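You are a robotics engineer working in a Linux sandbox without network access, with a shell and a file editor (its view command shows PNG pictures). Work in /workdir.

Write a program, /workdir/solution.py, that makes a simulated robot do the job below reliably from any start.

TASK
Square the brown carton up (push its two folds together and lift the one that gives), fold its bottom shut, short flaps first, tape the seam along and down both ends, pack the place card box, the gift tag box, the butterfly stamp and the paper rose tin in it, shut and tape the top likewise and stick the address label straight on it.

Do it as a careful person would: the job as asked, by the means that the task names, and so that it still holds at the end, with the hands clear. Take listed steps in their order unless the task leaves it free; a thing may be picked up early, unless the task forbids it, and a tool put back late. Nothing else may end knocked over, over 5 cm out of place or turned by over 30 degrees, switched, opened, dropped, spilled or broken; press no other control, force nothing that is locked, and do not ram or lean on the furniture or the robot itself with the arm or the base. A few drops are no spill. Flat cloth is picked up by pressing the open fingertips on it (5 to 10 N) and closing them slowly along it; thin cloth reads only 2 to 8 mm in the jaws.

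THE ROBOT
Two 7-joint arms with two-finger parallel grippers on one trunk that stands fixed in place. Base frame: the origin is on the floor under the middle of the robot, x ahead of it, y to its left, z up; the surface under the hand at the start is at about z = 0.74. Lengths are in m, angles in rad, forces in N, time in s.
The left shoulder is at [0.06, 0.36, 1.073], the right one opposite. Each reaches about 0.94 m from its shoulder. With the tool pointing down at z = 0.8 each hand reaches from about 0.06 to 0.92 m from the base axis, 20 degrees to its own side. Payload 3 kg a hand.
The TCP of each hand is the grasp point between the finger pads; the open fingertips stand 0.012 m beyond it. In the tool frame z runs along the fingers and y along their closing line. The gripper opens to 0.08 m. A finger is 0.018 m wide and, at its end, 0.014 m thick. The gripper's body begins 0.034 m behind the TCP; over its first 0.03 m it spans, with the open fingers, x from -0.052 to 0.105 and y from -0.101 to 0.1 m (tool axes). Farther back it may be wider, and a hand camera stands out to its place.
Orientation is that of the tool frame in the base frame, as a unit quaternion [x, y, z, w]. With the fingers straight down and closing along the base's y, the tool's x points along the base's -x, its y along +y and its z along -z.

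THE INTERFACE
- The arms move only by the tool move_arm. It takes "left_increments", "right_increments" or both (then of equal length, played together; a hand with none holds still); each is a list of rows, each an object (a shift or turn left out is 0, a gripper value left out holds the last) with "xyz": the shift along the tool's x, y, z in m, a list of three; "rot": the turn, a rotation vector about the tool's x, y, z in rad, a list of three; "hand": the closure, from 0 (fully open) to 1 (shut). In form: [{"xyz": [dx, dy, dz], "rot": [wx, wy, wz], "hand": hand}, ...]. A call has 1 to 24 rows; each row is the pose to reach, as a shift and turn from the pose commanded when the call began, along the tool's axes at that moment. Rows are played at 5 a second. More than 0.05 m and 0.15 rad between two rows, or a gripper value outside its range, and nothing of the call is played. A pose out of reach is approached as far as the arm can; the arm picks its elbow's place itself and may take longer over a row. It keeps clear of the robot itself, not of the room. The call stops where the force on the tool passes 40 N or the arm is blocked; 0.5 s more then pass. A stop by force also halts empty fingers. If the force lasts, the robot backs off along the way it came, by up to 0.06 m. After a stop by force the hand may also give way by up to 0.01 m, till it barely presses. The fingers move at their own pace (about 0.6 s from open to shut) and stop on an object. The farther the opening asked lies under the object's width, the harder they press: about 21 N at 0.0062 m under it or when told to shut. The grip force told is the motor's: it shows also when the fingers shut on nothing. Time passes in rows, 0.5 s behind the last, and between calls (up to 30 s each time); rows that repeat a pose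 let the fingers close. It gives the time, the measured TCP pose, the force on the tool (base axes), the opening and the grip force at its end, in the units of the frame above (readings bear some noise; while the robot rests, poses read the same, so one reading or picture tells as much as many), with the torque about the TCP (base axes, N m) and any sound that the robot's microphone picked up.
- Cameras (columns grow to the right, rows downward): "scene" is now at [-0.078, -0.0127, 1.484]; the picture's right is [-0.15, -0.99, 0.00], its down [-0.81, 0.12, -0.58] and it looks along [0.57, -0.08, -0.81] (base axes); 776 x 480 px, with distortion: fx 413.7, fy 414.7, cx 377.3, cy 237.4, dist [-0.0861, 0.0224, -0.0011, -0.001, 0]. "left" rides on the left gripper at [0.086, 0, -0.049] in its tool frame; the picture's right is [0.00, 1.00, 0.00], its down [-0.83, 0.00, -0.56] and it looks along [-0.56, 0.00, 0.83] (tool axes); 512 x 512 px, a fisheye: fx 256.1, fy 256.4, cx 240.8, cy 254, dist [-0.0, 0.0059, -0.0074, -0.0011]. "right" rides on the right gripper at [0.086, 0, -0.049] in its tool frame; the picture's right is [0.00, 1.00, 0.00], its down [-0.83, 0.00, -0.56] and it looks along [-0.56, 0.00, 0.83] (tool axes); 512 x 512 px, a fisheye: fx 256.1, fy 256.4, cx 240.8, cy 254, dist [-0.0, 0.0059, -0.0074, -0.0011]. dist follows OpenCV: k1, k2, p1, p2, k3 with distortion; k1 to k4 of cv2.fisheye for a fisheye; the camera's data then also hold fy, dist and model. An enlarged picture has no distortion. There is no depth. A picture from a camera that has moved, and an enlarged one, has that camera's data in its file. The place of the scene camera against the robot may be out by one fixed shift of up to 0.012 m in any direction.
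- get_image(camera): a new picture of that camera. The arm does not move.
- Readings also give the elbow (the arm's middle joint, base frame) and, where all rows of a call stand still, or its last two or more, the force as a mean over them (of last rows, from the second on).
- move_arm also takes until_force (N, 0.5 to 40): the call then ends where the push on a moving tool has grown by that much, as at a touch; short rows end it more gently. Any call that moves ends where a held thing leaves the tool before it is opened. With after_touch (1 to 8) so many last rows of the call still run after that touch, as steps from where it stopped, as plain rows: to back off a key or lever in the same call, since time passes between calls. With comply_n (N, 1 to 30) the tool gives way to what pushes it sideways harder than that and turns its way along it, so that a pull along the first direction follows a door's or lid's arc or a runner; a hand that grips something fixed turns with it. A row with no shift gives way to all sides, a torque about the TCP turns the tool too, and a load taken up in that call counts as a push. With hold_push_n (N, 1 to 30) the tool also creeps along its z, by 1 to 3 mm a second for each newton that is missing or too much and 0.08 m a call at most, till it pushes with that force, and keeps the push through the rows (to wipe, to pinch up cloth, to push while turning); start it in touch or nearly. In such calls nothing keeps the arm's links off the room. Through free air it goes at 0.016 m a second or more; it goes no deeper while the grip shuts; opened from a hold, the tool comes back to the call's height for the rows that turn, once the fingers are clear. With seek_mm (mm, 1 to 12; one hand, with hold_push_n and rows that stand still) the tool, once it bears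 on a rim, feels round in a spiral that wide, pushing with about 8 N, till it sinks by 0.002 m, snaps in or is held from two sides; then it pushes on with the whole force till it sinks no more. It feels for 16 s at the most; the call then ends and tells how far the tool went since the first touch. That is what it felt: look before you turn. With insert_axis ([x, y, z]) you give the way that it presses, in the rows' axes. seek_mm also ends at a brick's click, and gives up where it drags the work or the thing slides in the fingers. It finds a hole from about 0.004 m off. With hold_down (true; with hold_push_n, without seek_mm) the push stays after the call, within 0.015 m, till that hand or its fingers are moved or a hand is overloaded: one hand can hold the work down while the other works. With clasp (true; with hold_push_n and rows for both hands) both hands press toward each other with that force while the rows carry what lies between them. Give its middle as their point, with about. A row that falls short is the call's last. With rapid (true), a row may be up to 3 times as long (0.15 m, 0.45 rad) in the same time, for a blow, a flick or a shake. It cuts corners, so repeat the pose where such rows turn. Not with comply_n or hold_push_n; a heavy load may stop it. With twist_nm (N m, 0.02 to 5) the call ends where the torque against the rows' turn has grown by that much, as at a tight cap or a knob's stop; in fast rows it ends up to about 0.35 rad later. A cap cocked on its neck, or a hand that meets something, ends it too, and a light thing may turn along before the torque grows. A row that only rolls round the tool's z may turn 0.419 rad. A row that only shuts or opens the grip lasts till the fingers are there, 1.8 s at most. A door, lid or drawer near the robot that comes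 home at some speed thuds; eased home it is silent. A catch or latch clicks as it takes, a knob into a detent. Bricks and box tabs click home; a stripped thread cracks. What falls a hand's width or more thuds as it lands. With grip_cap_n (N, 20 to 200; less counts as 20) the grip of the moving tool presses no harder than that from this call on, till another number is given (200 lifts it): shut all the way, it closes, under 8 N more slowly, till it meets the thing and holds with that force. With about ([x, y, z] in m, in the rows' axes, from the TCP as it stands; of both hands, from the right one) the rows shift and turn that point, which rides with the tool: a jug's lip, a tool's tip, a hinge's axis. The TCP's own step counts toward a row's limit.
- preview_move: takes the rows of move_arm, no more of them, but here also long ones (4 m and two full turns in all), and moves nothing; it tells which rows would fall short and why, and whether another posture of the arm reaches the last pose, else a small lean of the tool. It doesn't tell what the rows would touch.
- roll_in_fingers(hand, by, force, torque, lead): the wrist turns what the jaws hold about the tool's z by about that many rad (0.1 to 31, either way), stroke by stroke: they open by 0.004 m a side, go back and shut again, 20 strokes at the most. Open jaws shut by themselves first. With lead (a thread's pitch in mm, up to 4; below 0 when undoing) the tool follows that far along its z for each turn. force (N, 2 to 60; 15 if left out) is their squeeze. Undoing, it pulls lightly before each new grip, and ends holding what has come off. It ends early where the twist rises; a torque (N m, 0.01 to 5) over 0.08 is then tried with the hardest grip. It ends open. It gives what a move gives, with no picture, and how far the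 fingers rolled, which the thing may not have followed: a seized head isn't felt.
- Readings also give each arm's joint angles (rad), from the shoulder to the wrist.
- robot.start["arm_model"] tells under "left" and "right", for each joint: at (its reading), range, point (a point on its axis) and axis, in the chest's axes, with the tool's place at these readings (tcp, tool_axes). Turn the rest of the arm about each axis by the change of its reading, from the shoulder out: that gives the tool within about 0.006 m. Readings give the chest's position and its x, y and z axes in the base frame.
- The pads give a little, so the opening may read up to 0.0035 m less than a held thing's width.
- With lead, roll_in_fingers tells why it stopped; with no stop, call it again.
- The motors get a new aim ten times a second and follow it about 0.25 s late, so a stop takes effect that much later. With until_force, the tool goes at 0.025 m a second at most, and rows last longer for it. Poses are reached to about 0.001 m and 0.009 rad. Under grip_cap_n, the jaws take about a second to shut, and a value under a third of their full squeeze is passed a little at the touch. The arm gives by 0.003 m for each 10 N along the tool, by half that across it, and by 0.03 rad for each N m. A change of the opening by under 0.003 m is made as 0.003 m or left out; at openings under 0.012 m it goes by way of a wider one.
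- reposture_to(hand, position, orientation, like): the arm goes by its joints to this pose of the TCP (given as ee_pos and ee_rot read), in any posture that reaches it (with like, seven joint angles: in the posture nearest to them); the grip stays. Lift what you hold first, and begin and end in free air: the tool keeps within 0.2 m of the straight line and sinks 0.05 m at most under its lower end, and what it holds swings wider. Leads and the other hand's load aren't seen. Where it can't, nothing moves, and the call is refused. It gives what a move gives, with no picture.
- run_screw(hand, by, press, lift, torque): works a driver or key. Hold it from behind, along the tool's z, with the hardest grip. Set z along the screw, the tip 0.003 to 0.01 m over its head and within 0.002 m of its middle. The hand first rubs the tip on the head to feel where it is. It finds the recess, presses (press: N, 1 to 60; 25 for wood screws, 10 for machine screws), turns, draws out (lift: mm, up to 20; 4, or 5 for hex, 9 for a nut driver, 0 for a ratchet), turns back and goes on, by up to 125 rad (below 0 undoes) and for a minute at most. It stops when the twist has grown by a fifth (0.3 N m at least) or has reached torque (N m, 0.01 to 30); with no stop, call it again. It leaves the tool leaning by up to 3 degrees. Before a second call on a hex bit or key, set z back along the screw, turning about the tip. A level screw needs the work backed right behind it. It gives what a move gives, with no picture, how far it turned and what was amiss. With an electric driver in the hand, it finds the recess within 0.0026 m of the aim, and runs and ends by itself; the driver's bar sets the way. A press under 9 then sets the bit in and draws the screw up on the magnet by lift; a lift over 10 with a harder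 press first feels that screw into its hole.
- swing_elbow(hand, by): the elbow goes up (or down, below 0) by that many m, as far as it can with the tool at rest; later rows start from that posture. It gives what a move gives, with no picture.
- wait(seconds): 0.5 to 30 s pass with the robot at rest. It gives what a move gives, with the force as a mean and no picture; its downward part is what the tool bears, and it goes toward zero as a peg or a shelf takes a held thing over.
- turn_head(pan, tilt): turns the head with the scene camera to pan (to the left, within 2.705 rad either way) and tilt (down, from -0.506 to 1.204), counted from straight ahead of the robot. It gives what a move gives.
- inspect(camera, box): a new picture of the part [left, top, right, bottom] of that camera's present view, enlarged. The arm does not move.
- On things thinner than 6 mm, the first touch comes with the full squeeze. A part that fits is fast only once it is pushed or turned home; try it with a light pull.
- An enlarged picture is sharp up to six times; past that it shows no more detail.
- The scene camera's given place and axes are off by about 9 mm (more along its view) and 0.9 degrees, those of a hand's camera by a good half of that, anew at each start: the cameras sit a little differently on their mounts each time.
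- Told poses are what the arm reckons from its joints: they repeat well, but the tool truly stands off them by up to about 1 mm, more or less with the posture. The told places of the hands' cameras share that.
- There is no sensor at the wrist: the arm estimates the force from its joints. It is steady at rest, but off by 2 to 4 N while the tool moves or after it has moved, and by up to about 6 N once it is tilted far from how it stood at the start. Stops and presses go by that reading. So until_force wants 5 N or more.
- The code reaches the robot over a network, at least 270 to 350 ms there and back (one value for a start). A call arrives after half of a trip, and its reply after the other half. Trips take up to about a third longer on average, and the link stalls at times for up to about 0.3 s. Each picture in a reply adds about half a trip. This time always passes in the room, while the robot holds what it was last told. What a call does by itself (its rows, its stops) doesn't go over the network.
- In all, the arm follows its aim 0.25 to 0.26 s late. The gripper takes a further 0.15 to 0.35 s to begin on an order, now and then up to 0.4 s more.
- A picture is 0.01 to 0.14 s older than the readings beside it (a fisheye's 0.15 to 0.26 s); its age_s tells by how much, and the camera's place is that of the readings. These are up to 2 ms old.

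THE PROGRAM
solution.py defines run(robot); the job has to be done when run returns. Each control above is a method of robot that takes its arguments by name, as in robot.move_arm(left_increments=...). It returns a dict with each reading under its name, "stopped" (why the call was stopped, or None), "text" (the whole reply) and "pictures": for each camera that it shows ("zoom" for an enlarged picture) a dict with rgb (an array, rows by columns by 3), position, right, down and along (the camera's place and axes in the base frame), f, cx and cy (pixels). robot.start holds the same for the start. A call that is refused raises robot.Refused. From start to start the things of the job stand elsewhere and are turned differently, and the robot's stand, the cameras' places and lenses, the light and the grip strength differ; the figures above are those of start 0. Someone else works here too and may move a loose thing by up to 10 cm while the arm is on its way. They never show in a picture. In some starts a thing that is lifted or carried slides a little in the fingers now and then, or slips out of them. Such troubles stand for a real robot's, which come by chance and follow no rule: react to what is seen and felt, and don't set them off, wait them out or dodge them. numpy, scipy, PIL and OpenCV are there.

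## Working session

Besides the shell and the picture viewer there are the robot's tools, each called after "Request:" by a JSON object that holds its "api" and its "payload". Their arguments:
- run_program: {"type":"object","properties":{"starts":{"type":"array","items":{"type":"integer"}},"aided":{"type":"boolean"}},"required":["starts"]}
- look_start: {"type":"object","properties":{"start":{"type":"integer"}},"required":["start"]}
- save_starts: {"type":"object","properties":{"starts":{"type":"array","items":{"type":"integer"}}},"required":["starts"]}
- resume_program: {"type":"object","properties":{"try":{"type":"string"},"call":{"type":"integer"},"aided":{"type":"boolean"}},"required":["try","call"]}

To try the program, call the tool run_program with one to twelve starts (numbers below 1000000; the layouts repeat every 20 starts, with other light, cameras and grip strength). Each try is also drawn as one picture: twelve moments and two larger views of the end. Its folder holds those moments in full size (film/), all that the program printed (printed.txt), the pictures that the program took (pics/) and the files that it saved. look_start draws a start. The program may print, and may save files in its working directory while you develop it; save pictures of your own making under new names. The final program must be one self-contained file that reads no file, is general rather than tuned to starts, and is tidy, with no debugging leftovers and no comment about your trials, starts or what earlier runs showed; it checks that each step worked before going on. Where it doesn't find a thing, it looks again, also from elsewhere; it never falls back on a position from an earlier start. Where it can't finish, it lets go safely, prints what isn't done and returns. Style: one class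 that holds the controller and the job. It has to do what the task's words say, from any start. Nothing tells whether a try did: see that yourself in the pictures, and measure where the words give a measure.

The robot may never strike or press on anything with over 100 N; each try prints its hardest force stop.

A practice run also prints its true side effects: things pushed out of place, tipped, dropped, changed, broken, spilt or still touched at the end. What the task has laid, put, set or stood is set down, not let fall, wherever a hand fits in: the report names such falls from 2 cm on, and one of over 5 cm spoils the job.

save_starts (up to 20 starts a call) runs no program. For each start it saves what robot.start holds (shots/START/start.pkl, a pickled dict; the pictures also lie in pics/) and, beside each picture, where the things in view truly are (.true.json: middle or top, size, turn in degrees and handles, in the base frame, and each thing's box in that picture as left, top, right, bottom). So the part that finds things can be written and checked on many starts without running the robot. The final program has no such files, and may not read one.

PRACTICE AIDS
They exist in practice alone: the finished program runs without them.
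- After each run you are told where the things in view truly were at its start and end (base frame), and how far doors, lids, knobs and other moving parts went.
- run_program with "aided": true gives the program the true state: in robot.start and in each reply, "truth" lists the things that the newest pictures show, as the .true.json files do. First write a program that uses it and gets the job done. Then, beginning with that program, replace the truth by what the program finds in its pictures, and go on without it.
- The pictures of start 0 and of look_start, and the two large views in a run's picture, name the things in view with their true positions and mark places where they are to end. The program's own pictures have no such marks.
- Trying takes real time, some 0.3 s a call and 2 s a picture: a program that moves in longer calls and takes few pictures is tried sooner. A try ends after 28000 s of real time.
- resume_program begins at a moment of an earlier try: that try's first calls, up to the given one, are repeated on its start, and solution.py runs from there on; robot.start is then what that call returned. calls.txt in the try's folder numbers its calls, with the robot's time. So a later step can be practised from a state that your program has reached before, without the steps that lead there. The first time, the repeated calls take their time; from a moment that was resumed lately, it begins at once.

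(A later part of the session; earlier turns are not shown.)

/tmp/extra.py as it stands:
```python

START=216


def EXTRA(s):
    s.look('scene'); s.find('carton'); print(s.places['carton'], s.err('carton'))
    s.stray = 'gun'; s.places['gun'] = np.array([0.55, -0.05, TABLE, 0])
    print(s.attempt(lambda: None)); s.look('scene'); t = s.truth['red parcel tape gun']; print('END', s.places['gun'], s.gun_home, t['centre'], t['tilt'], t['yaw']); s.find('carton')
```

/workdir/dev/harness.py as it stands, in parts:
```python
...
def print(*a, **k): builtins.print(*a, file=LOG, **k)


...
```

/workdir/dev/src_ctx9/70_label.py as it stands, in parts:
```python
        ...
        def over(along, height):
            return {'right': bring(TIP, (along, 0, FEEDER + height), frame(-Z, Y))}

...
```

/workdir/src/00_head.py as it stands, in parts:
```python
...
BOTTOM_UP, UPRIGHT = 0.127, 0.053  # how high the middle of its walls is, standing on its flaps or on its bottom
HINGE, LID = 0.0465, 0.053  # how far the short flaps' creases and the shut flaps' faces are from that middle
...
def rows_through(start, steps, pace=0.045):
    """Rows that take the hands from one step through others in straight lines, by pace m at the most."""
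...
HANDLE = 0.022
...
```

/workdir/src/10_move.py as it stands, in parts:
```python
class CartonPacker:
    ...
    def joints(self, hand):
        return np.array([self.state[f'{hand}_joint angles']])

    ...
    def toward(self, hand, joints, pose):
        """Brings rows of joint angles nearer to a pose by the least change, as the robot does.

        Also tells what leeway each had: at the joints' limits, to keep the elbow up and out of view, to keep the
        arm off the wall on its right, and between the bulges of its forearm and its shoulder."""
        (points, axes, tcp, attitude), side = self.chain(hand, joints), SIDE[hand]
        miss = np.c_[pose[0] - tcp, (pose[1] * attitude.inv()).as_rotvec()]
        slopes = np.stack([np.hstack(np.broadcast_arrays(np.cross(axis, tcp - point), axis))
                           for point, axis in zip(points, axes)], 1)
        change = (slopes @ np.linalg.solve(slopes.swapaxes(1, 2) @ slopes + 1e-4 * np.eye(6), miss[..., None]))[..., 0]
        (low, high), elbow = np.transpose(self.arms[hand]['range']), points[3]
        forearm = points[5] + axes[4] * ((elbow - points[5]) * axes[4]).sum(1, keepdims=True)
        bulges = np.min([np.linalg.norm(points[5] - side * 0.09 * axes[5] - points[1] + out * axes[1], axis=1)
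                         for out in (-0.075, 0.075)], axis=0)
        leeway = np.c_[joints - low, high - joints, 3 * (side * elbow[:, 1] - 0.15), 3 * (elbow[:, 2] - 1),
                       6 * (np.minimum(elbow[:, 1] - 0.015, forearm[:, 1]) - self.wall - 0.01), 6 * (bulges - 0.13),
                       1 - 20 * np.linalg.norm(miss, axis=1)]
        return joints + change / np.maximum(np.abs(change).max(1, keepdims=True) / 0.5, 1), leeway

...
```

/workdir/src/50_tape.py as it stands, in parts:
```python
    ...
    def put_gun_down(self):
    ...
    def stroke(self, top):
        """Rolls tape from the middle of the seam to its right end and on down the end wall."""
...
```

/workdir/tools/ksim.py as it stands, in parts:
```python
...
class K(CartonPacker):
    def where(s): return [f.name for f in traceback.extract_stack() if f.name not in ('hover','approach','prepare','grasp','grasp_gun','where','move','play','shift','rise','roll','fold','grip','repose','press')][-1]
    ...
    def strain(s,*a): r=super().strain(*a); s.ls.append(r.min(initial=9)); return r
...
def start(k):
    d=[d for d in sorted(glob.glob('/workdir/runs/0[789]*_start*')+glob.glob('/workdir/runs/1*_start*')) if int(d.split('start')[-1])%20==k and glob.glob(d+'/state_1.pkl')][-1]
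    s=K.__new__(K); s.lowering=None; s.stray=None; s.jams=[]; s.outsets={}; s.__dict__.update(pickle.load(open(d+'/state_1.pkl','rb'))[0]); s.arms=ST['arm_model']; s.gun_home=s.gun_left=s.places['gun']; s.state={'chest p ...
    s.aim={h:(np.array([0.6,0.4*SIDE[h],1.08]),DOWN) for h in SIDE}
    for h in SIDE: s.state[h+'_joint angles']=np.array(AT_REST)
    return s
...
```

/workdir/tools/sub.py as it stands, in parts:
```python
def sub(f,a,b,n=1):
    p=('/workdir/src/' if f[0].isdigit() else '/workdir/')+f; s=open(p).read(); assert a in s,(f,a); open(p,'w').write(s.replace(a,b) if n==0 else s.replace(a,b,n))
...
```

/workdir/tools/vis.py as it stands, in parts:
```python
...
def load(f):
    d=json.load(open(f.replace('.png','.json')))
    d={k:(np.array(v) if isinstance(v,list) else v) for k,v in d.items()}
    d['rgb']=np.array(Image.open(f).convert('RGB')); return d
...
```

```bash
cd /workdir; cat runs/144_start330/log.txt | cut -c1-240 | grep -v "INHAND\|put_gun_down', 'play"; for s in 323 335 339; do echo "--- $s"; grep -h "OFF\|FETCHED\|Trouble\|STRAIN" runs/144_start$s/log.txt | cut -c1-150; done
```

```text
== 1 find the things: call 20 t 34   wall -0.72
== 2 square the carton up: call 56 t 130
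== 3 stand it bottom up: call 72 t 168
#92 OFF fold_flaps [-36.  30.  17.] carton 4.0 1.8 0.2 rw89
#112 FETCHED fold_flaps [0. 0. 0.] carton 4.0 0.0 0.0 btf1 rw90
== 4 fold the bottom shut: call 133 t 296
  #135 taped False carton 2.3 -0.1 0.1
  #140 STRAIN roll_over right 9.00 -> 1.77 (best 1.77) [-1.   0.5  1.8  2.4  2.4  0.5  0.1]
TROUBLE at call 149 t 332 ['<lambda>:1586', 'tape_half:1576', 'displaced:2023', 'fetch:1213', 'roll_over:1204', 'move:373']
TROUBLE left [0.484 0.326 0.967] [-2.  -1.3 -1.3] [-1.39  0.89  1.16  2.13  0.35  1.52  0.93]
TROUBLE right [0.35  0.068 0.959] [ 2.9  1.8 -1.5] [-0.68  0.68  1.44  2.66  2.87  0.89 -0.56]
Trouble: the right hand fell short of its pose.
  #158 MOVED carton [-42.3 -39.2 -11.8] err carton 0.6 0.8 0.3 ['<lambda>', 'tape_half', 'taped', 'taped']
  #158 taped False carton 0.6 0.8 0.3
  #163 STRAIN roll_over right 9.00 -> 3.09 (best 1.07) [-1.   0.6  1.8  2.4  2.8  0.5 -0.4]
#179 FETCHED tape_half [0. 0. 0.] carton 1.0 1.0 0.0 bbf44 btf1 fbf42 ftf1 lbf89 rbf88 rw89
  #194 STRAIN stroke right 3.56 -> 2.19 (best 2.18) [ 2.2 -1.1 -1.5  2.   0.1  1.4 -2.5]
TROUBLE at call 195 t 435 ['<lambda>:1586', 'tape_half:1578', 'stroke:1546', 'roll:1539', 'move:373']
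TROUBLE left [0.473 0.303 0.933] [-1.3  1.6 12.3] [-1.66  1.32  1.62  2.51 -0.99  1.18 -1.11]
TROUBLE right [0.45  0.158 1.132] [-0.3  3.8 -5.5] [ 2.85 -1.16 -1.6   1.56 -0.11  1.3  -2.08]
Trouble: the right hand fell short of its pose.
  #198 STRAIN carry right 2.46 -> 2.46 (best 0.66) [ 2.7 -1.1 -1.5  1.7 -0.1  1.3 -2. ]
  #209 taped False carton 2.1 1.3 0.1
  #217 STRAIN sight right 2.59 -> 2.19 (best 0.23) [ 0.9 -0.5 -0.3  2.7 -0.9  0.8 -1.7]
  #226 STRAIN stroke right 5.76 -> 5.76 (best 4.23) [ 2.2 -0.7 -1.6  1.9  0.5  1.5 -2.8]
TROUBLE at call 227 t 513 ['<lambda>:1586', 'tape_half:1578', 'stroke:1546', 'roll:1539', 'move:373']
TROUBLE left [0.474 0.303 0.933] [-0.5 -2.2 14.5] [-1.66  1.33  1.62  2.51 -1.    1.18 -1.1 ]
TROUBLE right [0.447 0.157 1.132] [ 1.1  3.  -4.5] [ 2.85 -1.2  -1.57  1.56 -0.15  1.31 -2.06]
Trouble: the right hand fell short of its pose.
  #230 STRAIN carry right 2.53 -> 2.41 (best 0.78) [ 2.7 -1.1 -1.5  1.7 -0.   1.4 -2.1]
FAILED at call 239 RuntimeError('gave up: tape the bottom') ['EXTRA:2031']
left [0.6   0.399 1.08 ] [ 0.8  1.1 -1. ] [-1.58  0.59  1.7   2.04 -0.62  1.25  0.37]
right [ 0.599 -0.4    1.08 ] [ 0.1  0.9 -0.2] [-1.59  0.56  1.7   2.04 -0.59  1.24  0.35]
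PEAK MB 143 cpu 22
--- 323
#81 OFF fold_flaps [ 15.  26. -18.] carton 2.5 -0.8 0.3 rw90
#101 FETCHED fold_flaps [0. 0. 0.] carton 2.5 -1.0 0.0 rw89
#146 OFF tape_half [ 25.  22. -12.] carton 0.1 -0.3 -0.6 bbf45 btf1 fbf43 lbf90 rbf89 rw89
#165 FETCHED tape_half [0. 0. 0.] carton 0.0 0.0 0.0 bbf45 btf1 fbf43 lbf90 rbf89 rw89
#352 OFF spread_flaps [  2.  46. -11.] carton -0.1 0.1 1.2 bbf90 fbf90 lbf89 ltf1 rbf89 rw89
#371 FETCHED spread_flaps [0. 0. 0.] carton 1.0 0.0 1.0 bbf90 fbf90 lbf89 ltf1 rbf89 rw89
#401 OFF pack [ 28. -27.  17.] carton 0.9 -0.2 0.6 bbf90 btf-44 fbf90 ftf-44 lbf89 ltf1 rbf89 rw89
#420 FETCHED pack [0. 0. 0.] carton 1.0 -0.5 0.0 bbf90 btf-44 fbf90 ftf-44 lbf89 ltf1 rbf89 rw89
#500 OFF fold_flaps [-24.  28.  -5.] carton 1.1 -0.5 0.6 bbf90 btf-44 fbf90 ftf-44 lbf89 ltf1 rbf89 rw89
#519 FETCHED fold_flaps [0. 0. 0.] carton 1.0 0.0 1.0 bbf90 btf-44 fbf90 ftf-44 lbf89 ltf1 rbf89 rw89
#564 OFF tape_half [-31.  41.  19.] carton 1.0 -0.2 -0.6 bbf90 btf42 fbf90 ftf43 lbf89 ltf90 rbf89 rtf88 rw89
#583 FETCHED tape_half [0. 0. 0.] carton 0.5 -1.0 0.0 bbf90 btf42 fbf90 ftf43 lbf89 ltf90 rbf89 rtf88 rw89
--- 335
#92 OFF fold_flaps [ -7. -46.   9.] carton 0.6 -0.9 0.5 rw90
#112 FETCHED fold_flaps [0. 0. 0.] carton 0.5 -0.5 0.0 rw90
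#156 OFF tape_half [-2. 47. -0.] carton 0.5 -0.2 -0.3 bbf44 btf1 fbf44 lbf90 rbf89 rw90
#175 FETCHED tape_half [0. 0. 0.] carton 1.0 0.0 0.0 bbf44 btf1 fbf44 lbf90 rbf89 rw89
#366 OFF spread_flaps [-16.  33. -13.] carton -0.3 0.3 0.9 bbf90 fbf90 lbf89 ltf1 rbf89 rtf1 rw89
#385 FETCHED spread_flaps [0. 0. 0.] carton -0.5 -1.0 1.0 bbf90 fbf90 lbf89 ltf1 rbf89 rtf1 rw89
#415 OFF pack [-32.   6.  -9.] carton -0.4 1.2 -0.4 bbf90 btf-43 fbf90 ftf-43 lbf89 ltf1 rbf89 rtf1 rw89
#434 FETCHED pack [0. 0. 0.] carton -0.5 -0.5 0.0 bbf90 btf-43 fbf90 ftf-43 lbf89 ltf1 rbf89 rtf1 rw89
#513 OFF fold_flaps [-24. -44.   2.] carton -0.8 -0.9 0.2 bbf90 btf-43 fbf90 ftf-43 lbf89 ltf1 rbf89 rtf1 rw89
#532 FETCHED fold_flaps [0. 0. 0.] carton -1.0 0.0 0.0 bbf90 btf-43 fbf90 ftf-43 lbf89 ltf1 rbf89 rtf1 rw89
#577 OFF tape_half [-39.  -7.  -8.] carton -0.7 -0.5 -0.0 bbf90 btf44 fbf90 ftf44 lbf89 ltf90 rbf89 rtf90 rw89
#596 FETCHED tape_half [0. 0. 0.] carton -0.5 0.0 0.0 bbf90 btf44 fbf90 ftf44 lbf89 ltf89 rbf89 rtf90 rw89
--- 339
  #88 STRAIN roll_over right 9.00 -> 2.06 (best 1.98) [-1.5  0.9  2.   2.6  1.7  0.3  0.5]
#104 OFF fold_flaps [-19.  17. -16.] carton 1.8 -1.1 0.1 rw90
  #108 STRAIN roll_over right 9.00 -> 1.06 (best 0.91) [-1.2  0.8  1.8  2.4  2.6  0.3 -0.3]
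#124 FETCHED fold_flaps [0. 0. 0.] carton 1.5 -1.0 0.0 rw90
#168 OFF tape_half [ 26. -49.   4.] carton -0.8 0.0 -0.4 bbf45 btf1 fbf44 lbf92 rbf87 rw89
#187 FETCHED tape_half [0. 0. 0.] carton -0.5 0.0 0.0 bbf45 btf1 fbf44 lbf92 rbf87 rw89
  #230 STRAIN carry right 9.00 -> 1.24 (best 1.04) [-1.7  1.5  1.8  2.5 -0.1  1.6 -2.6]
  #311 STRAIN carry right 9.00 -> 1.32 (best 1.11) [-1.7  1.5  1.8  2.5 -0.1  1.6 -2.6]
#378 OFF spread_flaps [ 20. -35.  18.] carton -1.7 0.7 0.9 bbf90 fbf90 lbf90 ltf1 rbf90 rtf1 rw89
#397 FETCHED spread_flaps [0. 0. 0.] carton -1.5 1.5 1.0 bbf90 fbf90 lbf89 ltf1 rbf89 rtf1 rw89
  #410 STRAIN roll_over right 9.00 -> 1.75 (best 1.79) [-1.1  0.9  1.8  2.5  2.2  0.3 -0. ]
#428 OFF pack [-20. -13. -19.] carton 0.0 0.7 1.3 bbf90 btf-43 fbf90 ftf-43 lbf89 ltf1 rbf89 rtf1 rw89
  #431 STRAIN roll_over right 9.00 -> 3.90 (best 0.89) [-1.1  0.7  1.7  2.5  2.8  0.5 -0.4]
#447 FETCHED pack [0. 0. 0.] carton 0.0 0.5 1.0 bbf90 btf-43 fbf90 ftf-42 lbf89 ltf1 rbf89 rtf1 rw89
#528 OFF fold_flaps [-20.  32.   8.] carton 0.3 0.1 1.2 bbf90 btf-43 fbf90 ftf-42 lbf89 ltf1 rbf89 rtf1 rw89
#547 FETCHED fold_flaps [0. 0. 0.] carton 0.5 0.0 1.0 bbf90 btf-43 fbf90 ftf-42 lbf89 ltf1 rbf89 rtf1 rw89
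  #557 STRAIN fold_long_flaps right 2.33 -> 1.23 (best 1.23) [ 1.1 -0.2  0.   2.3  0.   1.   1.4]
#592 OFF tape_half [-24.  48.  -3.] carton -0.9 0.3 1.0 bbf90 btf44 fbf90 ftf44 lbf89 ltf89 rbf89 rtf88 rw89
#611 FETCHED tape_half [0. 0. 0.] carton -1.0 0.0 1.0 bbf90 btf44 fbf90 ftf44 lbf89 ltf89 rbf89 rtf88 rw89
  #642 STRAIN carry right 9.00 -> 1.15 (best 0.91) [-1.6  1.5  1.6  2.6 -0.3  1.3 -2.6]
  #658 STRAIN turn_on left 2.37 -> 4.81 (best 0.61) [-0.9 -0.4  1.1  2.3  0.4  1.1 -2.7]
```

View /workdir/runs/144_start330/film.png

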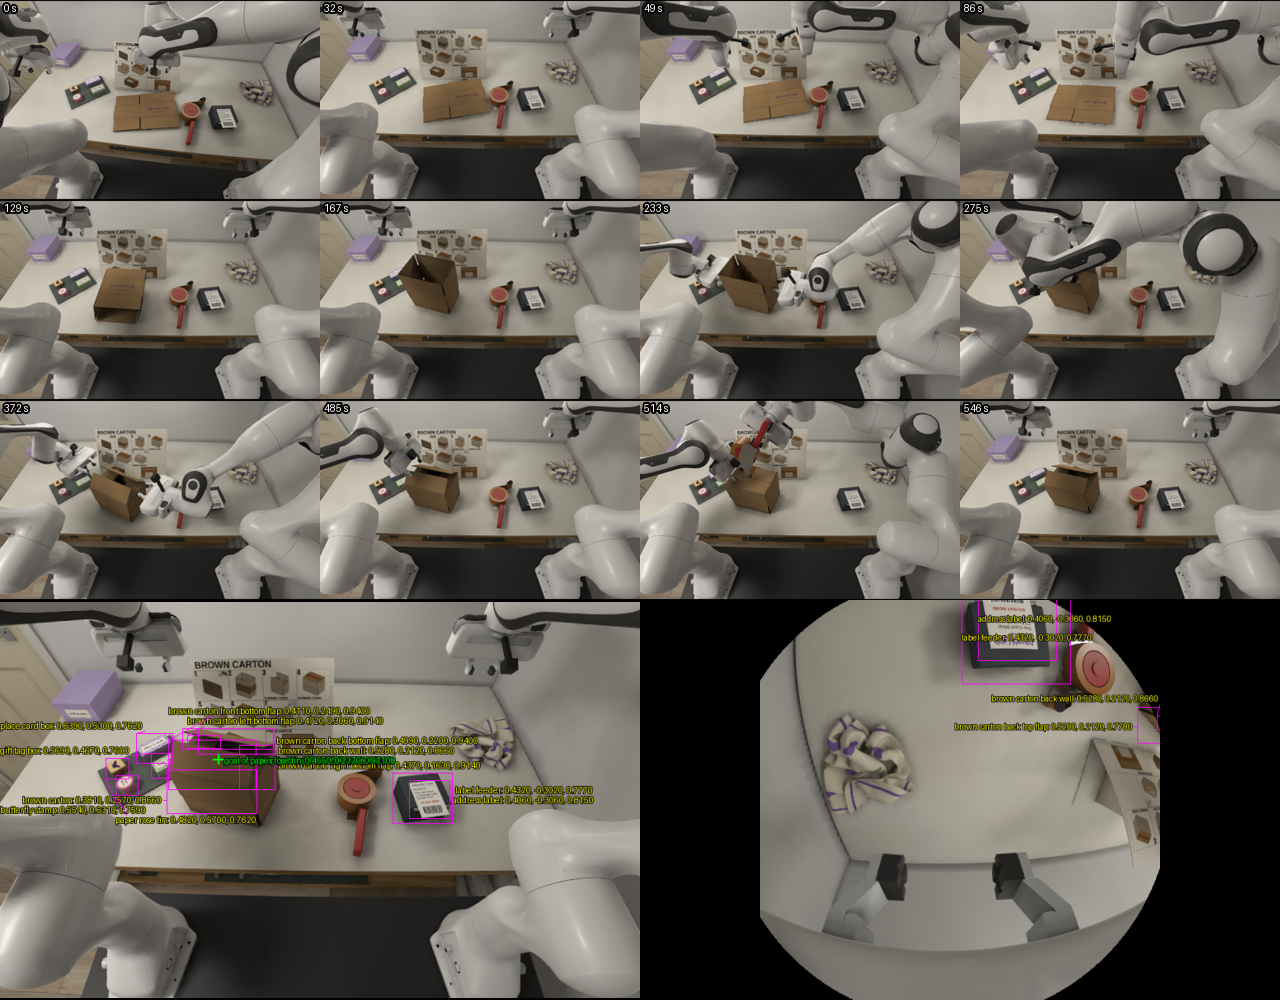

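```bash
cd /workdir; python3 - <<'E'
import pickle,glob,numpy as np
np.set_printoptions(precision=2,suppress=True,linewidth=200)
for f in sorted(glob.glob('runs/1[0-4]*/joints.pkl')):
    st=int(f.split('start')[1].split('/')[0])
    if st%20!=10: continue
    J=pickle.load(open(f,'rb'))[0]; out=[]
    for j in J:
        if j['stack'][-2:]==['take_gun','move'] or ('take_gun' in j['stack'] and j['stack'][-3:]==['take_gun','shift','move']): out.append((j['n'],np.round(j['after']['right'][0],1).tolist()))
    print(f.split('/')[1]); 
    for o in out[:8:1]: print('   ',*o)
E
grep -h "STRAIN stroke" runs/1[0-3]*/log.txt | wc -l; grep "STRAIN stroke" runs/1[0-3]*/log.txt | cut -c1-150 | tail -30
```

```text
111_start250
    107 [0.8, 0.1, -0.2, 2.7, -1.8, 0.4, -0.5]
    108 [2.0, -0.8, -1.4, 2.2, 0.4, 1.3, -2.6]
    195 [0.8, 0.1, -0.2, 2.7, -1.8, 0.4, -0.5]
    196 [2.0, -0.8, -1.4, 2.2, 0.4, 1.3, -2.7]
    373 [0.8, 0.1, -0.2, 2.7, -1.8, 0.4, -0.5]
    374 [2.0, -0.8, -1.4, 2.3, 0.3, 1.2, -2.7]
    457 [0.8, 0.1, -0.2, 2.7, -1.8, 0.4, -0.5]
    458 [2.0, -0.9, -1.4, 2.4, 0.3, 1.1, -2.7]
112_start250
132_start270
140_start310
144_start330
    192 [0.8, 0.1, -0.2, 2.7, -1.8, 0.4, -0.5]
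    193 [2.2, -0.7, -1.6, 1.9, 0.5, 1.5, -2.7]
    224 [0.8, 0.1, -0.2, 2.7, -1.8, 0.4, -0.5]
    225 [2.2, -0.6, -1.6, 1.9, 0.5, 1.5, -2.8]
20
runs/104_start212/log.txt:  #122 STRAIN stroke right 4.02 -> 0.14 (best 0.14) [-1.   0.9  1.6  1.9  0.2  1.4 -2.6]
runs/104_start212/log.txt:  #210 STRAIN stroke right 3.98 -> 0.14 (best 0.14) [-1.   0.9  1.6  2.   0.2  1.4 -2.6]
runs/104_start212/log.txt:  #394 STRAIN stroke right 4.79 -> 0.29 (best 0.29) [-1.   1.   1.5  2.1  0.2  1.4 -2.7]
runs/104_start212/log.txt:  #479 STRAIN stroke right 4.41 -> 0.29 (best 0.29) [-1.   1.   1.6  2.1  0.2  1.3 -2.7]
runs/104_start216/log.txt:  #121 STRAIN stroke right 3.75 -> 0.13 (best 0.13) [-1.   0.9  1.6  1.8  0.2  1.6 -2.6]
runs/104_start216/log.txt:  #204 STRAIN stroke right 4.01 -> 0.13 (best 0.13) [-1.   0.9  1.6  1.8  0.2  1.6 -2.6]
runs/104_start216/log.txt:  #382 STRAIN stroke right 5.25 -> 0.31 (best 0.30) [-0.9  1.   1.5  2.1  0.2  1.3 -2.7]
runs/104_start216/log.txt:  #479 STRAIN stroke right 5.21 -> 0.32 (best 0.31) [-1.   1.   1.6  2.2  0.2  1.2 -2.6]
runs/104_start218/log.txt:  #120 STRAIN stroke right 0.87 -> 0.13 (best 0.12) [-1.5  1.1  1.8  2.1  0.1  1.7 -2.6]
runs/104_start218/log.txt:  #201 STRAIN stroke right 0.75 -> 0.12 (best 0.12) [-1.5  1.   1.8  2.1  0.1  1.8 -2.7]
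runs/104_start218/log.txt:  #413 STRAIN stroke right 0.60 -> 0.25 (best 0.23) [-1.7  1.2  1.8  2.5 -0.   1.6 -2.6]
runs/104_start218/log.txt:  #507 STRAIN stroke right 0.59 -> 0.23 (best 0.23) [-1.7  1.2  1.8  2.5 -0.   1.5 -2.6]
runs/104_start219/log.txt:  #132 STRAIN stroke right 1.79 -> 0.11 (best 0.11) [-1.5  1.1  1.9  2.4  0.1  1.5 -2.5]
runs/104_start219/log.txt:  #213 STRAIN stroke right 1.73 -> 0.11 (best 0.11) [-1.5  1.1  1.9  2.4  0.1  1.5 -2.5]
runs/104_start219/log.txt:  #404 STRAIN stroke right 2.71 -> 0.27 (best 0.25) [-1.3  1.1  1.7  2.4  0.1  1.3 -2.6]
runs/104_start219/log.txt:  #487 STRAIN stroke right 2.53 -> 0.27 (best 0.26) [-1.4  1.1  1.8  2.5  0.1  1.2 -2.6]
runs/111_start250/log.txt:  #108 STRAIN stroke right 3.05 -> 3.05 (best 2.25) [ 2.  -0.8 -1.4  2.2  0.4  1.3 -2.6]
runs/111_start250/log.txt:  #196 STRAIN stroke right 3.27 -> 3.27 (best 2.41) [ 2.  -0.8 -1.4  2.2  0.4  1.3 -2.7]
runs/111_start250/log.txt:  #374 STRAIN stroke right 3.13 -> 3.13 (best 2.16) [ 2.  -0.8 -1.4  2.3  0.3  1.2 -2.7]
runs/111_start250/log.txt:  #458 STRAIN stroke right 2.76 -> 2.76 (best 2.02) [ 2.  -0.9 -1.4  2.4  0.3  1.1 -2.7]
```

```bash
cd /workdir; python3 - <<'E'
import pickle,glob,numpy as np,collections
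c=collections.defaultdict(list); n=0; lays=set()
for f in sorted(glob.glob('runs/1[01][0-9]*/joints.pkl')+glob.glob('runs/144*/joints.pkl')):
    if int(f.split('/')[1][:3])<104: continue
    st=int(f.split('start')[1].split('/')[0])
    J=pickle.load(open(f,'rb'))[0]
    if len(J)<300 and st!=330: continue
    n+=1; lays.add(st%20)
    for j in J:
        for h in('left','right'):
            q=j['after'][h][0]
            if q[1]<-0.45 and (h+'_increments' in j['k'] or j['k'].get('hand')==h):
                s=[x for x in j['stack'] if x not in('move','play','shift','grip','<lambda>','attempt','<genexpr>','roll','press','prepare','hover','rise','run','approach','EXTRA','displaced','sight','grasp')]
                c[(h,s[-1] if s else '')].append((st%20,q[1]))
print(n,sorted(lays))
for k,v in sorted(c.items()): print(k,len(v),sorted({a for a,_ in v}),round(min(b for _,b in v),2))
E
head -30 tools/ksim.py
```

```text
40 [0, 1, 2, 3, 4, 5, 6, 7, 8, 9, 10, 11, 12, 13, 14, 15, 16, 17, 18, 19]
('left', 'open_folds') 2 [1, 9] -0.5
('left', 'pack') 2 [5, 18] -0.53
('left', 'reach_folds') 2 [10, 19] -0.48
('left', 'rest') 22 [4, 5, 6, 7, 10, 16, 18, 19] -0.89
('left', 'slide_flat') 8 [2, 19] -0.82
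('left', 'take') 3 [5, 18] -0.54
('left', 'turn_on') 14 [10, 19] -0.81
('right', 'carry') 3 [10, 19] -1.11
('right', 'fold_long_flaps') 9 [0, 14, 19] -0.59
('right', 'fold_short_flaps') 26 [0, 14, 18, 19] -0.61
('right', 'grasp_gun') 9 [0, 10] -0.58
('right', 'lay_label') 1 [0] -0.51
('right', 'let_go') 2 [10] -1.15
('right', 'open_folds') 9 [0, 14, 18] -1.31
('right', 'peel_label') 4 [0] -0.59
('right', 'put_gun_down') 8 [13] -0.53
('right', 'release_label') 2 [0] -0.5
('right', 'rest') 27 [0, 7, 10, 14, 18, 19] -1.23
('right', 'slide_flat') 1 [0] -0.53
('right', 'spread_flaps') 4 [18] -0.5
('right', 'square_up') 18 [0, 14, 18] -1.17
('right', 'stroke') 4 [10] -1.2
('right', 'survey') 3 [10, 12] -0.79
('right', 'take_gun') 6 [10] -0.89
('right', 'taped') 1 [19] -0.49
"""offline kinematic run: ksim.py [layout ...] [-v] [-s first last]"""
import sys,traceback; sys.path.insert(0,'/workdir/tools')
exec(open('/workdir/tools/off.py').read())
ST=pickle.load(open('/workdir/shots/0/start.pkl','rb'))
class K(CartonPacker):
    def where(s): return [f.name for f in traceback.extract_stack() if f.name not in ('hover','approach','prepare','grasp','grasp_gun','where','move','play','shift','rise','roll','fold','grip','repose','press')][-1]
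    def roll_over(s,hold,goal,shapes):
        if '-p' in sys.argv: print('    goal',goal[[0,1,3]],'gun',s.places['gun'][[0,1,3]])
        super().roll_over(hold,goal,shapes)
    def pose(s,h): return s.aim[h]
    def force(s,h): return np.zeros(3)
    def gap(s,h): return s.width
    def grasp(s,name,step,width,*a,**k): s.width=width; return super().grasp(name,step,width,*a,**k)
    def look(s,*a,**k): return None
    def see(s,name,*a,**k): return not (name=='label' and s.held)
    def find(s,name): return s.places[name]
    def squeeze(s,p): s.sq=6-getattr(s,'sq',6); return s.sq if s.where()!='open_folds' or traceback.extract_stack()[-2].line.startswith('free') else 6
    def press(s,h,d,f,most): s.shift([h],0.012*d); return 0.012
    def taped(s,top):
        s.hover(s.places['carton'], {'right': (np.array([0, -0.15, top]), frame(-Z, -Y))}, 0.1, 0.08); s.tp=not getattr(s,'tp',True); return s.tp
    def leave(s,place,shapes,doubt=0.014): s.sq=6; super().leave(place,shapes,doubt)
    def move(s,*steps,pace=0.045,roughly=False,**k):
        for h in SIDE:
            if not any(h in st for st in steps): continue
            q=np.array([s.state[h+'_joint angles']]); worst=9; low,high=np.transpose(s.arms[h]['range'])
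            for row in rows_through({h:s.aim[h]},[st for st in steps if h in st]):
                for _ in range(3): q,l=s.toward(h,q,row[h])
                m=min(np.minimum(q-low,high-q).min(),l[0,16],l[0,17])
                if m<worst: worst,wq,wk=m,q[0],np.r_[l[0,:14],9,9,l[0,16:18]].argmin()
            s.aim[h]=row[h]; s.state[h+'_joint angles']=q[0]; w=s.where()
```

```bash
cd /workdir; sed -n 31,80p tools/ksim.py; sed -i 's/def roll_over(s,hold,goal,shapes):/def roll_over(s,hold,goal,shapes,*a):/; s/super().roll_over(hold,goal,shapes)/super().roll_over(hold,goal,shapes,*a)/' tools/ksim.py; time python3 tools/ksim.py 10 2>&1 | cut -c1-200 | tail -30
```

```text
            if worst<0.03 and not roughly and (w,h) not in s.said: s.said.add((w,h)); print('   !',w,h[0],'%.2f'%worst,'k%d'%wk,wq.round(1))
        return True
    def repose(s,h,pose,like):
        q=np.array([like],float)
        for _ in range(12): q,l=s.toward(h,q,pose)
        s.jump=np.abs(q[0]-s.state[h+'_joint angles']).max(); s.n+=1
        s.aim[h]=pose; s.state[h+'_joint angles']=q[0]; return True
    def strain(s,*a): r=super().strain(*a); s.ls.append(r.min(initial=9)); return r
    def prepare(s,h,pose,steps,**k):
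        s.ls=[]; s.jump=0; super().prepare(h,pose,steps,**k); a=s.ls[0]; best=min(s.ls); q=np.array([s.state[h+'_joint angles']])
        b=s.strain(h,q,s.aim[h],[{h:pose},*steps])[0] if s.jump else a
        if b>1.3 or '-v' in sys.argv and s.jump: print('   ',s.where(),h[0],'%.2f -> %.2f (%.2f)'%(a,b,best),q[0].round(1))
def start(k):
    d=[d for d in sorted(glob.glob('/workdir/runs/0[789]*_start*')+glob.glob('/workdir/runs/1*_start*')) if int(d.split('start')[-1])%20==k and glob.glob(d+'/state_1.pkl')][-1]
    s=K.__new__(K); s.lowering=None; s.stray=None; s.jams=[]; s.outsets={}; s.__dict__.update(pickle.load(open(d+'/state_1.pkl','rb'))[0]); s.arms=ST['arm_model']; s.gun_home=s.gun_left=s.places['gun']; s.state={'chest position':ST['chest position']}; s.said=set(); s.wall=-np.array([92,82,87,92,87,77,92,87,87,87,72,92,72,82,87,92,77,92,92,82])[k]/100; s.n=0
    s.aim={h:(np.array([0.6,0.4*SIDE[h],1.08]),DOWN) for h in SIDE}
    for h in SIDE: s.state[h+'_joint angles']=np.array(AT_REST)
    return s
if __name__=='__main__':
    for k in [int(a) for a in sys.argv[1:] if a.isdigit()] or range(20):
        s=start(k); t=time.time(); print('layout',k)
        for what,*acts in s.steps()[1:]:
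            for a in acts:
                try: a()
                except RuntimeError as e: print('   ERR',what,e)
        if '-v' in sys.argv: print('   %.0f s'%(time.time()-t),s.n,'reposes')
layout 10
   ERR square the carton up the right fold does not give
Traceback (most recent call last):
  File "/workdir/tools/ksim.py", line 54, in <module>
    try: a()
         ~^^
  File "<string>", line 1220, in stand_up
  File "/workdir/tools/ksim.py", line 9, in roll_over
    super().roll_over(hold,goal,shapes,*a)
    ~~~~~~~~~~~~~~~~~^^^^^^^^^^^^^^^^^^^^^
  File "<string>", line 1194, in roll_over
KeyError: 'carton'
real	0m7.502s
user	0m6.345s
sys	0m1.158s
```

```bash
cd /workdir; cat > tools/kgun.py <<'E'
__name__='x'; exec(open('/workdir/tools/ksim.py').read())
from multiprocessing import Pool
class G(K):
    def prepare(s,h,pose,steps,**k):
        s.ls=[]; s.jump=0; CartonPacker.prepare(s,h,pose,steps,**k); a=s.ls[0]; q=np.array([s.state[h+'_joint angles']])
        b=s.strain(h,q,s.aim[h],[{h:pose},*steps])[0]
        if h=='right' and s.where() in('sight','stroke','carry'): s.out.append('%s %.1f>%.1f [%.1f %.1f %.1f]'%(s.where()[:2],a,b,*q[0,:3]))
def one(a):
    k,stage,mid=a
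    fs=[f for f in sorted(glob.glob('/workdir/runs/1*_start*/state_%d.pkl'%stage)) if int(f.split('start')[-1].split('/')[0])%20==k]
    s=start(k); s.__class__=G; d=pickle.load(open(fs[-1],'rb'))[0]; s.places=d['places']; s.shapes=d['shapes']; s.gun_left=s.places['gun']; s.wall=d['wall']; s.out=[]; s.width=HANDLE
    s.places['carton']=s.places['site']; s.stroke(mid+LID); s.put_gun_down()
    return '%2d %2d '%(k,stage)+' | '.join(s.out)
L=[int(a) for a in sys.argv[1:] if a.isdigit()] or range(20)
with Pool(4) as p:
    for r in p.map(one,[(k,st,mid) for k in L for st,mid in((4,BOTTOM_UP),(12,UPRIGHT))]): print(r)
E
nproc; time python3 tools/kgun.py 2>&1 | cut -c1-170
```

```text
2
Traceback (most recent call last):
  File "/workdir/tools/kgun.py", line 16, in <module>
    for r in p.map(one,[(k,st,mid) for k in L for st,mid in((4,BOTTOM_UP),(12,UPRIGHT))]): print(r)
             ~~~~~^^^^^^^^^^^^^^^^^^^^^^^^^^^^^^^^^^^^^^^^^^^^^^^^^^^^^^^^^^^^^^^^^^^^^^^
_pickle.PicklingError: Can't pickle <function one at 0x7f62ad6939c0>: import of module 'x' failed
real	0m0.486s
user	0m0.604s
sys	0m0.077s
```

```bash
cd /workdir; python3 - <<'E'
s=open('/workdir/tools/kgun.py').read()
s=s[:s.index('with Pool')]+"for k in L:\n    for st,mid in((4,BOTTOM_UP),(12,UPRIGHT)): print(one((k,st,mid)),flush=True)\n"
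open('/workdir/tools/kgun.py','w').write(s)
E
time python3 tools/kgun.py 2>&1 | cut -c1-170
```

```text
 0  4 si 0.1>0.1 [-1.6 0.6 1.7] | si 9.0>0.3 [-1.9 0.9 2.1] | st 0.3>0.1 [-1.3 1.0 1.7] | ca 6.7>0.5 [-1.7 1.4 1.7]
 0 12 si 0.5>0.3 [-1.9 0.9 2.1] | st 0.5>0.2 [-1.4 1.1 1.7] | ca 9.0>0.7 [-1.8 1.4 1.6]
 1  4 si 9.0>0.9 [-1.7 1.0 2.1] | st 1.6>0.1 [-0.9 1.0 1.4] | ca 9.0>0.8 [-1.3 1.4 1.7]
 1 12 si 0.5>0.5 [-1.6 0.6 1.7] | st 3.7>0.3 [-1.0 1.0 1.5] | ca 9.0>0.6 [-1.4 1.4 1.6]
 2  4 si 0.0>0.0 [-1.6 0.6 1.7] | si 0.1>0.1 [-1.6 0.5 1.8] | st 3.6>0.1 [-1.1 1.0 1.5] | ca 3.5>0.1 [-1.4 1.4 1.7]
 2 12 si 9.0>0.1 [-1.7 1.0 1.9] | st 2.9>0.3 [-0.9 1.0 1.4] | ca 9.0>0.1 [-1.3 1.4 1.5]
 3  4 si 0.0>0.0 [-1.6 0.6 1.7] | si 9.0>0.0 [-1.6 0.9 1.8] | st 1.2>0.1 [-0.9 1.0 1.4] | ca 9.0>0.0 [-1.3 1.3 1.6]
 3 12 si 9.0>0.0 [-1.6 0.8 1.7] | st 1.7>0.3 [-0.9 1.0 1.3] | ca 9.0>0.0 [-1.3 1.3 1.5]
 4  4 si 9.0>0.1 [-1.7 1.1 2.0] | st 1.4>0.1 [-1.1 1.0 1.6] | ca 9.0>0.1 [-1.5 1.4 1.7]
 4 12 si 9.0>0.1 [-1.8 0.9 1.9] | st 1.9>0.3 [-1.0 1.0 1.4] | ca 9.0>0.1 [-1.4 1.4 1.5]
 5  4 si 0.1>0.1 [-1.6 0.6 1.7] | si 0.1>0.1 [-1.5 0.3 1.9] | st 1.1>0.2 [-1.4 1.0 1.7] | ca 9.0>0.4 [-1.7 1.4 1.8]
 5 12 si 9.0>0.1 [-1.6 1.0 1.9] | st 2.0>0.3 [-0.9 1.0 1.5] | ca 1.6>0.1 [-1.3 1.4 1.6]
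 6  4 si 0.0>0.0 [-1.6 0.6 1.7] | si 9.0>0.0 [-1.7 1.0 1.9] | st 1.3>0.1 [-0.9 1.0 1.4] | ca 9.0>0.0 [-1.3 1.3 1.6]
 6 12 si 0.1>0.1 [-1.6 0.6 1.7] | st 2.9>0.3 [-0.9 1.0 1.3] | ca 7.5>0.1 [-1.3 1.3 1.5]
 7  4 si 0.0>0.0 [-1.6 0.6 1.7] | si 0.3>0.3 [-1.7 0.6 2.1] | st 3.9>0.1 [-1.0 1.0 1.6] | ca 9.0>0.4 [-1.3 1.4 1.7]
 7 12 si 9.0>0.2 [-1.7 1.0 2.0] | st 2.5>0.3 [-1.0 1.0 1.4] | ca 9.0>0.4 [-1.3 1.5 1.6]
 8  4 si 9.0>0.1 [-1.8 1.1 2.0] | st 1.3>0.1 [-1.0 1.0 1.6] | ca 9.0>0.1 [-1.4 1.4 1.7]
 8 12 si 9.0>0.1 [-1.7 1.1 1.9] | st 2.5>0.3 [-1.0 1.0 1.4] | ca 2.1>0.1 [-1.4 1.4 1.5]
 9  4 si 0.0>0.0 [-1.6 0.6 1.7] | si 9.0>0.2 [-1.8 1.1 2.0] | st 1.2>0.1 [-1.2 1.0 1.7] | ca 9.0>0.3 [-1.5 1.4 1.7]
 9 12 si 9.0>0.2 [-1.8 1.0 2.0] | st 1.8>0.3 [-1.0 1.0 1.4] | ca 9.0>0.2 [-1.4 1.4 1.6]
   ! stroke r -0.13 k7 [ 3.  -1.  -1.8  1.4  0.1  1.3 -2.2]
10  4 si 2.6>0.2 [1.0 -0.5 -0.3] | st 3.8>2.5 [2.3 -1.1 -1.5] | ca 0.4>0.4 [1.9 -1.2 -1.4]
   ! stroke r -0.07 k7 [ 2.9 -1.  -1.8  1.6  0.1  1.2 -2.3]
10 12 si 2.6>0.2 [0.9 -0.5 -0.3] | st 4.4>2.2 [2.2 -1.1 -1.6] | ca 0.4>0.4 [1.9 -1.1 -1.6]
11  4 si 0.0>0.0 [-1.6 0.6 1.7] | st 2.3>0.1 [-0.9 1.0 1.4] | ca 7.0>0.0 [-1.3 1.3 1.6]
11 12 si 0.1>0.1 [-1.6 0.6 1.7] | st 3.5>0.3 [-0.9 1.0 1.3] | ca 5.3>0.1 [-1.3 1.3 1.5]
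12  4 si 9.0>0.0 [-1.4 0.6 2.0] | si 0.4>0.4 [-1.4 0.6 2.1] | st 6.0>0.1 [-0.7 1.0 1.4] | ca 9.0>0.4 [-1.1 1.5 1.7]
12 12 si 9.0>0.2 [-1.5 0.9 2.1] | st 3.3>0.3 [-0.8 1.0 1.4] | ca 9.0>0.5 [-1.2 1.5 1.6]
13  4 si 0.0>0.0 [-1.6 0.6 1.7] | si 9.0>0.1 [-1.6 0.8 2.2] | st 1.2>0.1 [-1.2 1.0 1.7] | ca 0.7>0.2 [-1.5 1.5 1.7]
13 12 si 0.1>0.1 [-1.6 0.6 1.7] | st 4.3>0.3 [-1.1 1.0 1.5] | ca 0.6>0.2 [-1.4 1.5 1.6]
14  4 si 1.1>0.0 [-1.7 0.8 2.1] | si 0.6>0.3 [-1.7 1.1 2.0] | st 0.7>0.1 [-1.4 1.0 1.8] | ca 9.0>0.7 [-1.7 1.5 1.8]
14 12 si 9.0>0.3 [-1.7 1.0 2.0] | st 1.6>0.3 [-1.1 1.0 1.5] | ca 9.0>0.5 [-1.5 1.4 1.6]
15  4 si 0.0>0.0 [-1.6 0.6 1.7] | si 9.0>0.1 [-1.9 1.1 2.0] | st 1.4>0.1 [-1.2 1.0 1.6] | ca 9.0>0.1 [-1.5 1.4 1.7]
15 12 si 0.1>0.1 [-1.6 0.6 1.7] | st 2.4>0.3 [-1.2 1.0 1.5] | ca 6.8>0.1 [-1.5 1.4 1.6]
16  4 si 0.3>0.0 [-1.4 0.7 1.9] | si 9.0>0.2 [-1.6 0.9 2.2] | st 2.2>0.1 [-0.8 1.0 1.4] | ca 8.4>0.3 [-1.2 1.5 1.7]
16 12 si 0.2>0.2 [-1.6 0.6 1.7] | st 5.2>0.3 [-0.7 1.0 1.4] | ca 3.5>0.4 [-1.1 1.6 1.6]
17  4 si 9.0>0.2 [-1.8 1.1 2.0] | st 0.7>0.1 [-1.2 1.0 1.6] | ca 9.0>0.4 [-1.5 1.4 1.7]
17 12 si 9.0>0.2 [-1.9 1.0 1.9] | st 1.3>0.3 [-1.1 1.0 1.5] | ca 9.0>0.3 [-1.5 1.4 1.6]
18  4 si 9.0>0.1 [-1.9 1.1 2.0] | st 0.8>0.1 [-1.3 1.0 1.6] | ca 9.0>0.1 [-1.6 1.4 1.7]
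18 12 si 9.0>0.1 [-1.9 1.1 1.9] | st 0.9>0.2 [-1.4 1.1 1.6] | ca 9.0>0.1 [-1.8 1.4 1.6]
   ! carry r 0.03 k17 [-1.8  0.7  1.8  2.8 -1.5  0.6 -1.7]
19  4 si 0.6>0.0 [-1.6 0.9 2.0] | si 1.5>0.5 [-1.7 0.9 2.2] | st 0.8>0.1 [-1.4 1.1 1.8] | ca 9.0>1.3 [-1.7 1.5 1.8]
19 12 si 0.5>0.3 [-1.7 0.8 2.1] | st 1.7>0.2 [-1.2 1.1 1.6] | ca 7.6>0.8 [-1.5 1.4 1.6]
real	1m6.753s
user	1m4.145s
sys	0m2.092s
```

```bash
cd /workdir; cat > /tmp/k2.py <<'E'
import sys; sys.argv=['x','99']
src=open('/workdir/tools/kgun.py').read(); exec(src[:src.index('L=[')])
old=G.prepare
def prep(s,h,pose,steps,**k):
    if s.where()=='sight' or traceback.extract_stack()[-3].name=='sight':
        low,high=np.transpose(s.arms[h]['range']); P=np.random.default_rng(0).uniform(low,high,(400,7))
        for _ in range(25): P,l=s.toward(h,np.clip(P,low,high),pose)
        P=P[(l.min(1)>0)&(l[:,-1]>0.9)]; st=s.strain(h,P,pose,[{h:pose},*steps]); q=P.copy(); least=np.inf
        for row in rows_through({h:pose},steps): q,l=s.toward(h,s.toward(h,q,row[h])[0],row[h]); least=np.minimum(least,l)
        seen=[]
        print('gun',s.places['gun'],'wall',s.wall)
        for i in np.argsort(st):
            if any(np.abs(P[i]-o).max()<0.35 for o in seen) or st[i]>5: continue
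            seen.append(P[i]); print('%.2f'%st[i],P[i].round(1),'end',q[i,:3].round(1),'k',least[i].argmin(),round(least[i].min(),2))
    old(s,h,pose,steps,**k)
G.prepare=prep
print(one((10,4,BOTTOM_UP)))
E
python3 /tmp/k2.py | cut -c1-150
```

```text
Traceback (most recent call last):
  File "/tmp/k2.py", line 17, in <module>
    print(one((10,4,BOTTOM_UP)))
          ~~~^^^^^^^^^^^^^^^^^^
  File "<string>", line 12, in one
  File "<string>", line 1542, in stroke
  File "<string>", line 1421, in take_gun
  File "<string>", line 1385, in grasp_gun
  File "<string>", line 13, in grasp
  File "<string>", line 1324, in grasp
  File "<string>", line 1314, in sight
  File "<string>", line 1032, in hover
  File "/tmp/k2.py", line 8, in prep
    P=P[(l.min(1)>0)&(l[:,-1]>0.9)]; st=s.strain(h,P,pose,[{h:pose},*steps]); q=P.copy(); least=np.inf
                                        ~~~~~~~~^^^^^^^^^^^^^^^^^^^^^^^^^^^^
  File "<string>", line 38, in strain
AttributeError: 'G' object has no attribute 'ls'
```

```bash
cd /workdir; sed -i 's/^def prep(s,h,pose,steps,\*\*k):/def prep(s,h,pose,steps,**k):\n    s.ls=[]/' /tmp/k2.py; python3 /tmp/k2.py | cut -c1-150
```

```text
gun [  0.32   -0.12    0.74  -11.854] wall -0.7284035148185842
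0.23 [ 1.  -0.5 -0.3  2.6 -0.9  0.8 -1.7] end [ 2.3 -0.7 -1.7] k 10 0.22
0.43 [ 0.6 -0.5  0.1  2.7 -0.7  0.7 -1.8] end [ 1.1  0.2 -0.9] k 18 0.17
0.49 [-2.   0.6  2.7  2.6 -1.   0.9 -1.6] end [-0.9  1.   1.6] k 9 0.18
0.84 [ 1.8 -0.9 -0.9  2.6 -1.3  1.4 -1.4] end [ 2.3 -1.5 -1.3] k 17 0.05
0.92 [-1.3  1.   2.2  2.6 -1.4  1.4 -1.4] end [-0.8  1.5  1.8] k 17 0.04
1.44 [ 1.4 -0.6 -0.6  2.6 -1.1  1.  -1.5] end [ 2.3 -1.3 -1.4] k 14 0.11
2.90 [-0.5 -1.2  1.2  2.6  0.9  0.9 -3. ] end [-0.6  0.3  1.1] k 14 -0.17
3.10 [-0.3 -0.9  1.   2.7  0.5  0.6 -2.7] end [-0.2  0.2  0.5] k 14 -0.11
3.44 [-0.1 -0.7  0.8  2.7  0.1  0.5 -2.3] end [ 0.4  0.2 -0.1] k 14 -0.15
3.79 [-1.   1.3  2.1  2.6 -1.6  1.8 -1.4] end [-0.7  1.8  2. ] k 8 -0.12
   ! stroke r -0.13 k7 [ 3.  -1.  -1.8  1.4  0.1  1.3 -2.2]
10  4 
```

```bash
cd /workdir; python3 tools/kgun.py > /tmp/before.txt; python3 - <<'E'
exec(open('/workdir/tools/sub.py').read())
sub('10_move.py','''        arm off the wall on its right, and between the bulges of its forearm and its shoulder."""''','''        arm off the wall on its right, between the bulges of its forearm and its shoulder, and, for taping, to keep
        the shoulder from turning over."""''')
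sub('10_move.py','''                       1 - 20 * np.linalg.norm(miss, axis=1)]''','''                       joints[:, 1] + (0.6 if self.held.get('left') == 'flaps' else 9),
                       1 - 20 * np.linalg.norm(miss, axis=1)]''')
sub('tools/kgun.py',"s.places['carton']=s.places['site'];","s.places['carton']=s.places['site']; s.held={'left':'flaps'};")
E
python3 tools/kgun.py > /tmp/after.txt; diff /tmp/before.txt /tmp/after.txt
```

```text
5c5
<  2  4 si 0.0>0.0 [-1.6 0.6 1.7] | si 0.1>0.1 [-1.6 0.5 1.8] | st 3.6>0.1 [-1.1 1.0 1.5] | ca 3.5>0.1 [-1.4 1.4 1.7]
---
>  2  4 si 0.0>0.0 [-1.6 0.6 1.7] | si 0.1>0.1 [-1.6 0.5 1.8] | st 3.6>0.1 [-1.1 1.0 1.5] | ca 3.8>0.1 [-1.4 1.4 1.7]
21,24c21,22
<    ! stroke r -0.13 k7 [ 3.  -1.  -1.8  1.4  0.1  1.3 -2.2]
< 10  4 si 2.6>0.2 [1.0 -0.5 -0.3] | st 3.8>2.5 [2.3 -1.1 -1.5] | ca 0.4>0.4 [1.9 -1.2 -1.4]
<    ! stroke r -0.07 k7 [ 2.9 -1.  -1.8  1.6  0.1  1.2 -2.3]
< 10 12 si 2.6>0.2 [0.9 -0.5 -0.3] | st 4.4>2.2 [2.2 -1.1 -1.6] | ca 0.4>0.4 [1.9 -1.1 -1.6]
---
> 10  4 si 2.6>0.6 [-2.0 0.6 2.7] | st 0.1>0.1 [-0.9 1.0 1.6] | ca 6.6>0.4 [-1.2 1.4 1.7]
> 10 12 si 2.6>0.6 [-2.0 0.5 2.7] | st 0.3>0.3 [-0.9 1.0 1.5] | ca 9.0>0.5 [-1.3 1.4 1.6]
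30c28
< 13 12 si 0.1>0.1 [-1.6 0.6 1.7] | st 4.3>0.3 [-1.1 1.0 1.5] | ca 0.6>0.2 [-1.4 1.5 1.6]
---
> 13 12 si 0.1>0.1 [-1.6 0.6 1.7] | st 4.3>0.3 [-1.1 1.0 1.5] | ca 0.7>0.2 [-1.4 1.5 1.6]
36c34
< 16 12 si 0.2>0.2 [-1.6 0.6 1.7] | st 5.2>0.3 [-0.7 1.0 1.4] | ca 3.5>0.4 [-1.1 1.6 1.6]
---
> 16 12 si 0.2>0.2 [-1.6 0.6 1.7] | st 5.2>0.3 [-0.7 1.0 1.4] | ca 3.6>0.4 [-1.1 1.6 1.6]
42,43c40,41
< 19  4 si 0.6>0.0 [-1.6 0.9 2.0] | si 1.5>0.5 [-1.7 0.9 2.2] | st 0.8>0.1 [-1.4 1.1 1.8] | ca 9.0>1.3 [-1.7 1.5 1.8]
< 19 12 si 0.5>0.3 [-1.7 0.8 2.1] | st 1.7>0.2 [-1.2 1.1 1.6] | ca 7.6>0.8 [-1.5 1.4 1.6]
---
> 19  4 si 0.7>0.0 [-1.6 0.9 2.0] | si 1.5>0.5 [-1.7 0.9 2.2] | st 0.8>0.1 [-1.4 1.1 1.8] | ca 9.0>1.3 [-1.7 1.5 1.8]
> 19 12 si 0.5>0.3 [-1.7 0.8 2.1] | st 1.7>0.2 [-1.2 1.1 1.6] | ca 7.7>0.8 [-1.6 1.4 1.6]
```

```bash
cd /workdir; python3 tools/build.py final; cp solution.py dev/final_e.py; rm -rf dev/src_ctx23; cp -r src dev/src_ctx23; awk 'length>120' solution.py | wc -l; wc -l solution.py; python3 -m pyflakes solution.py 2>&1 | head
```

```text
0
1853 solution.py
python3.13: No module named pyflakes
```

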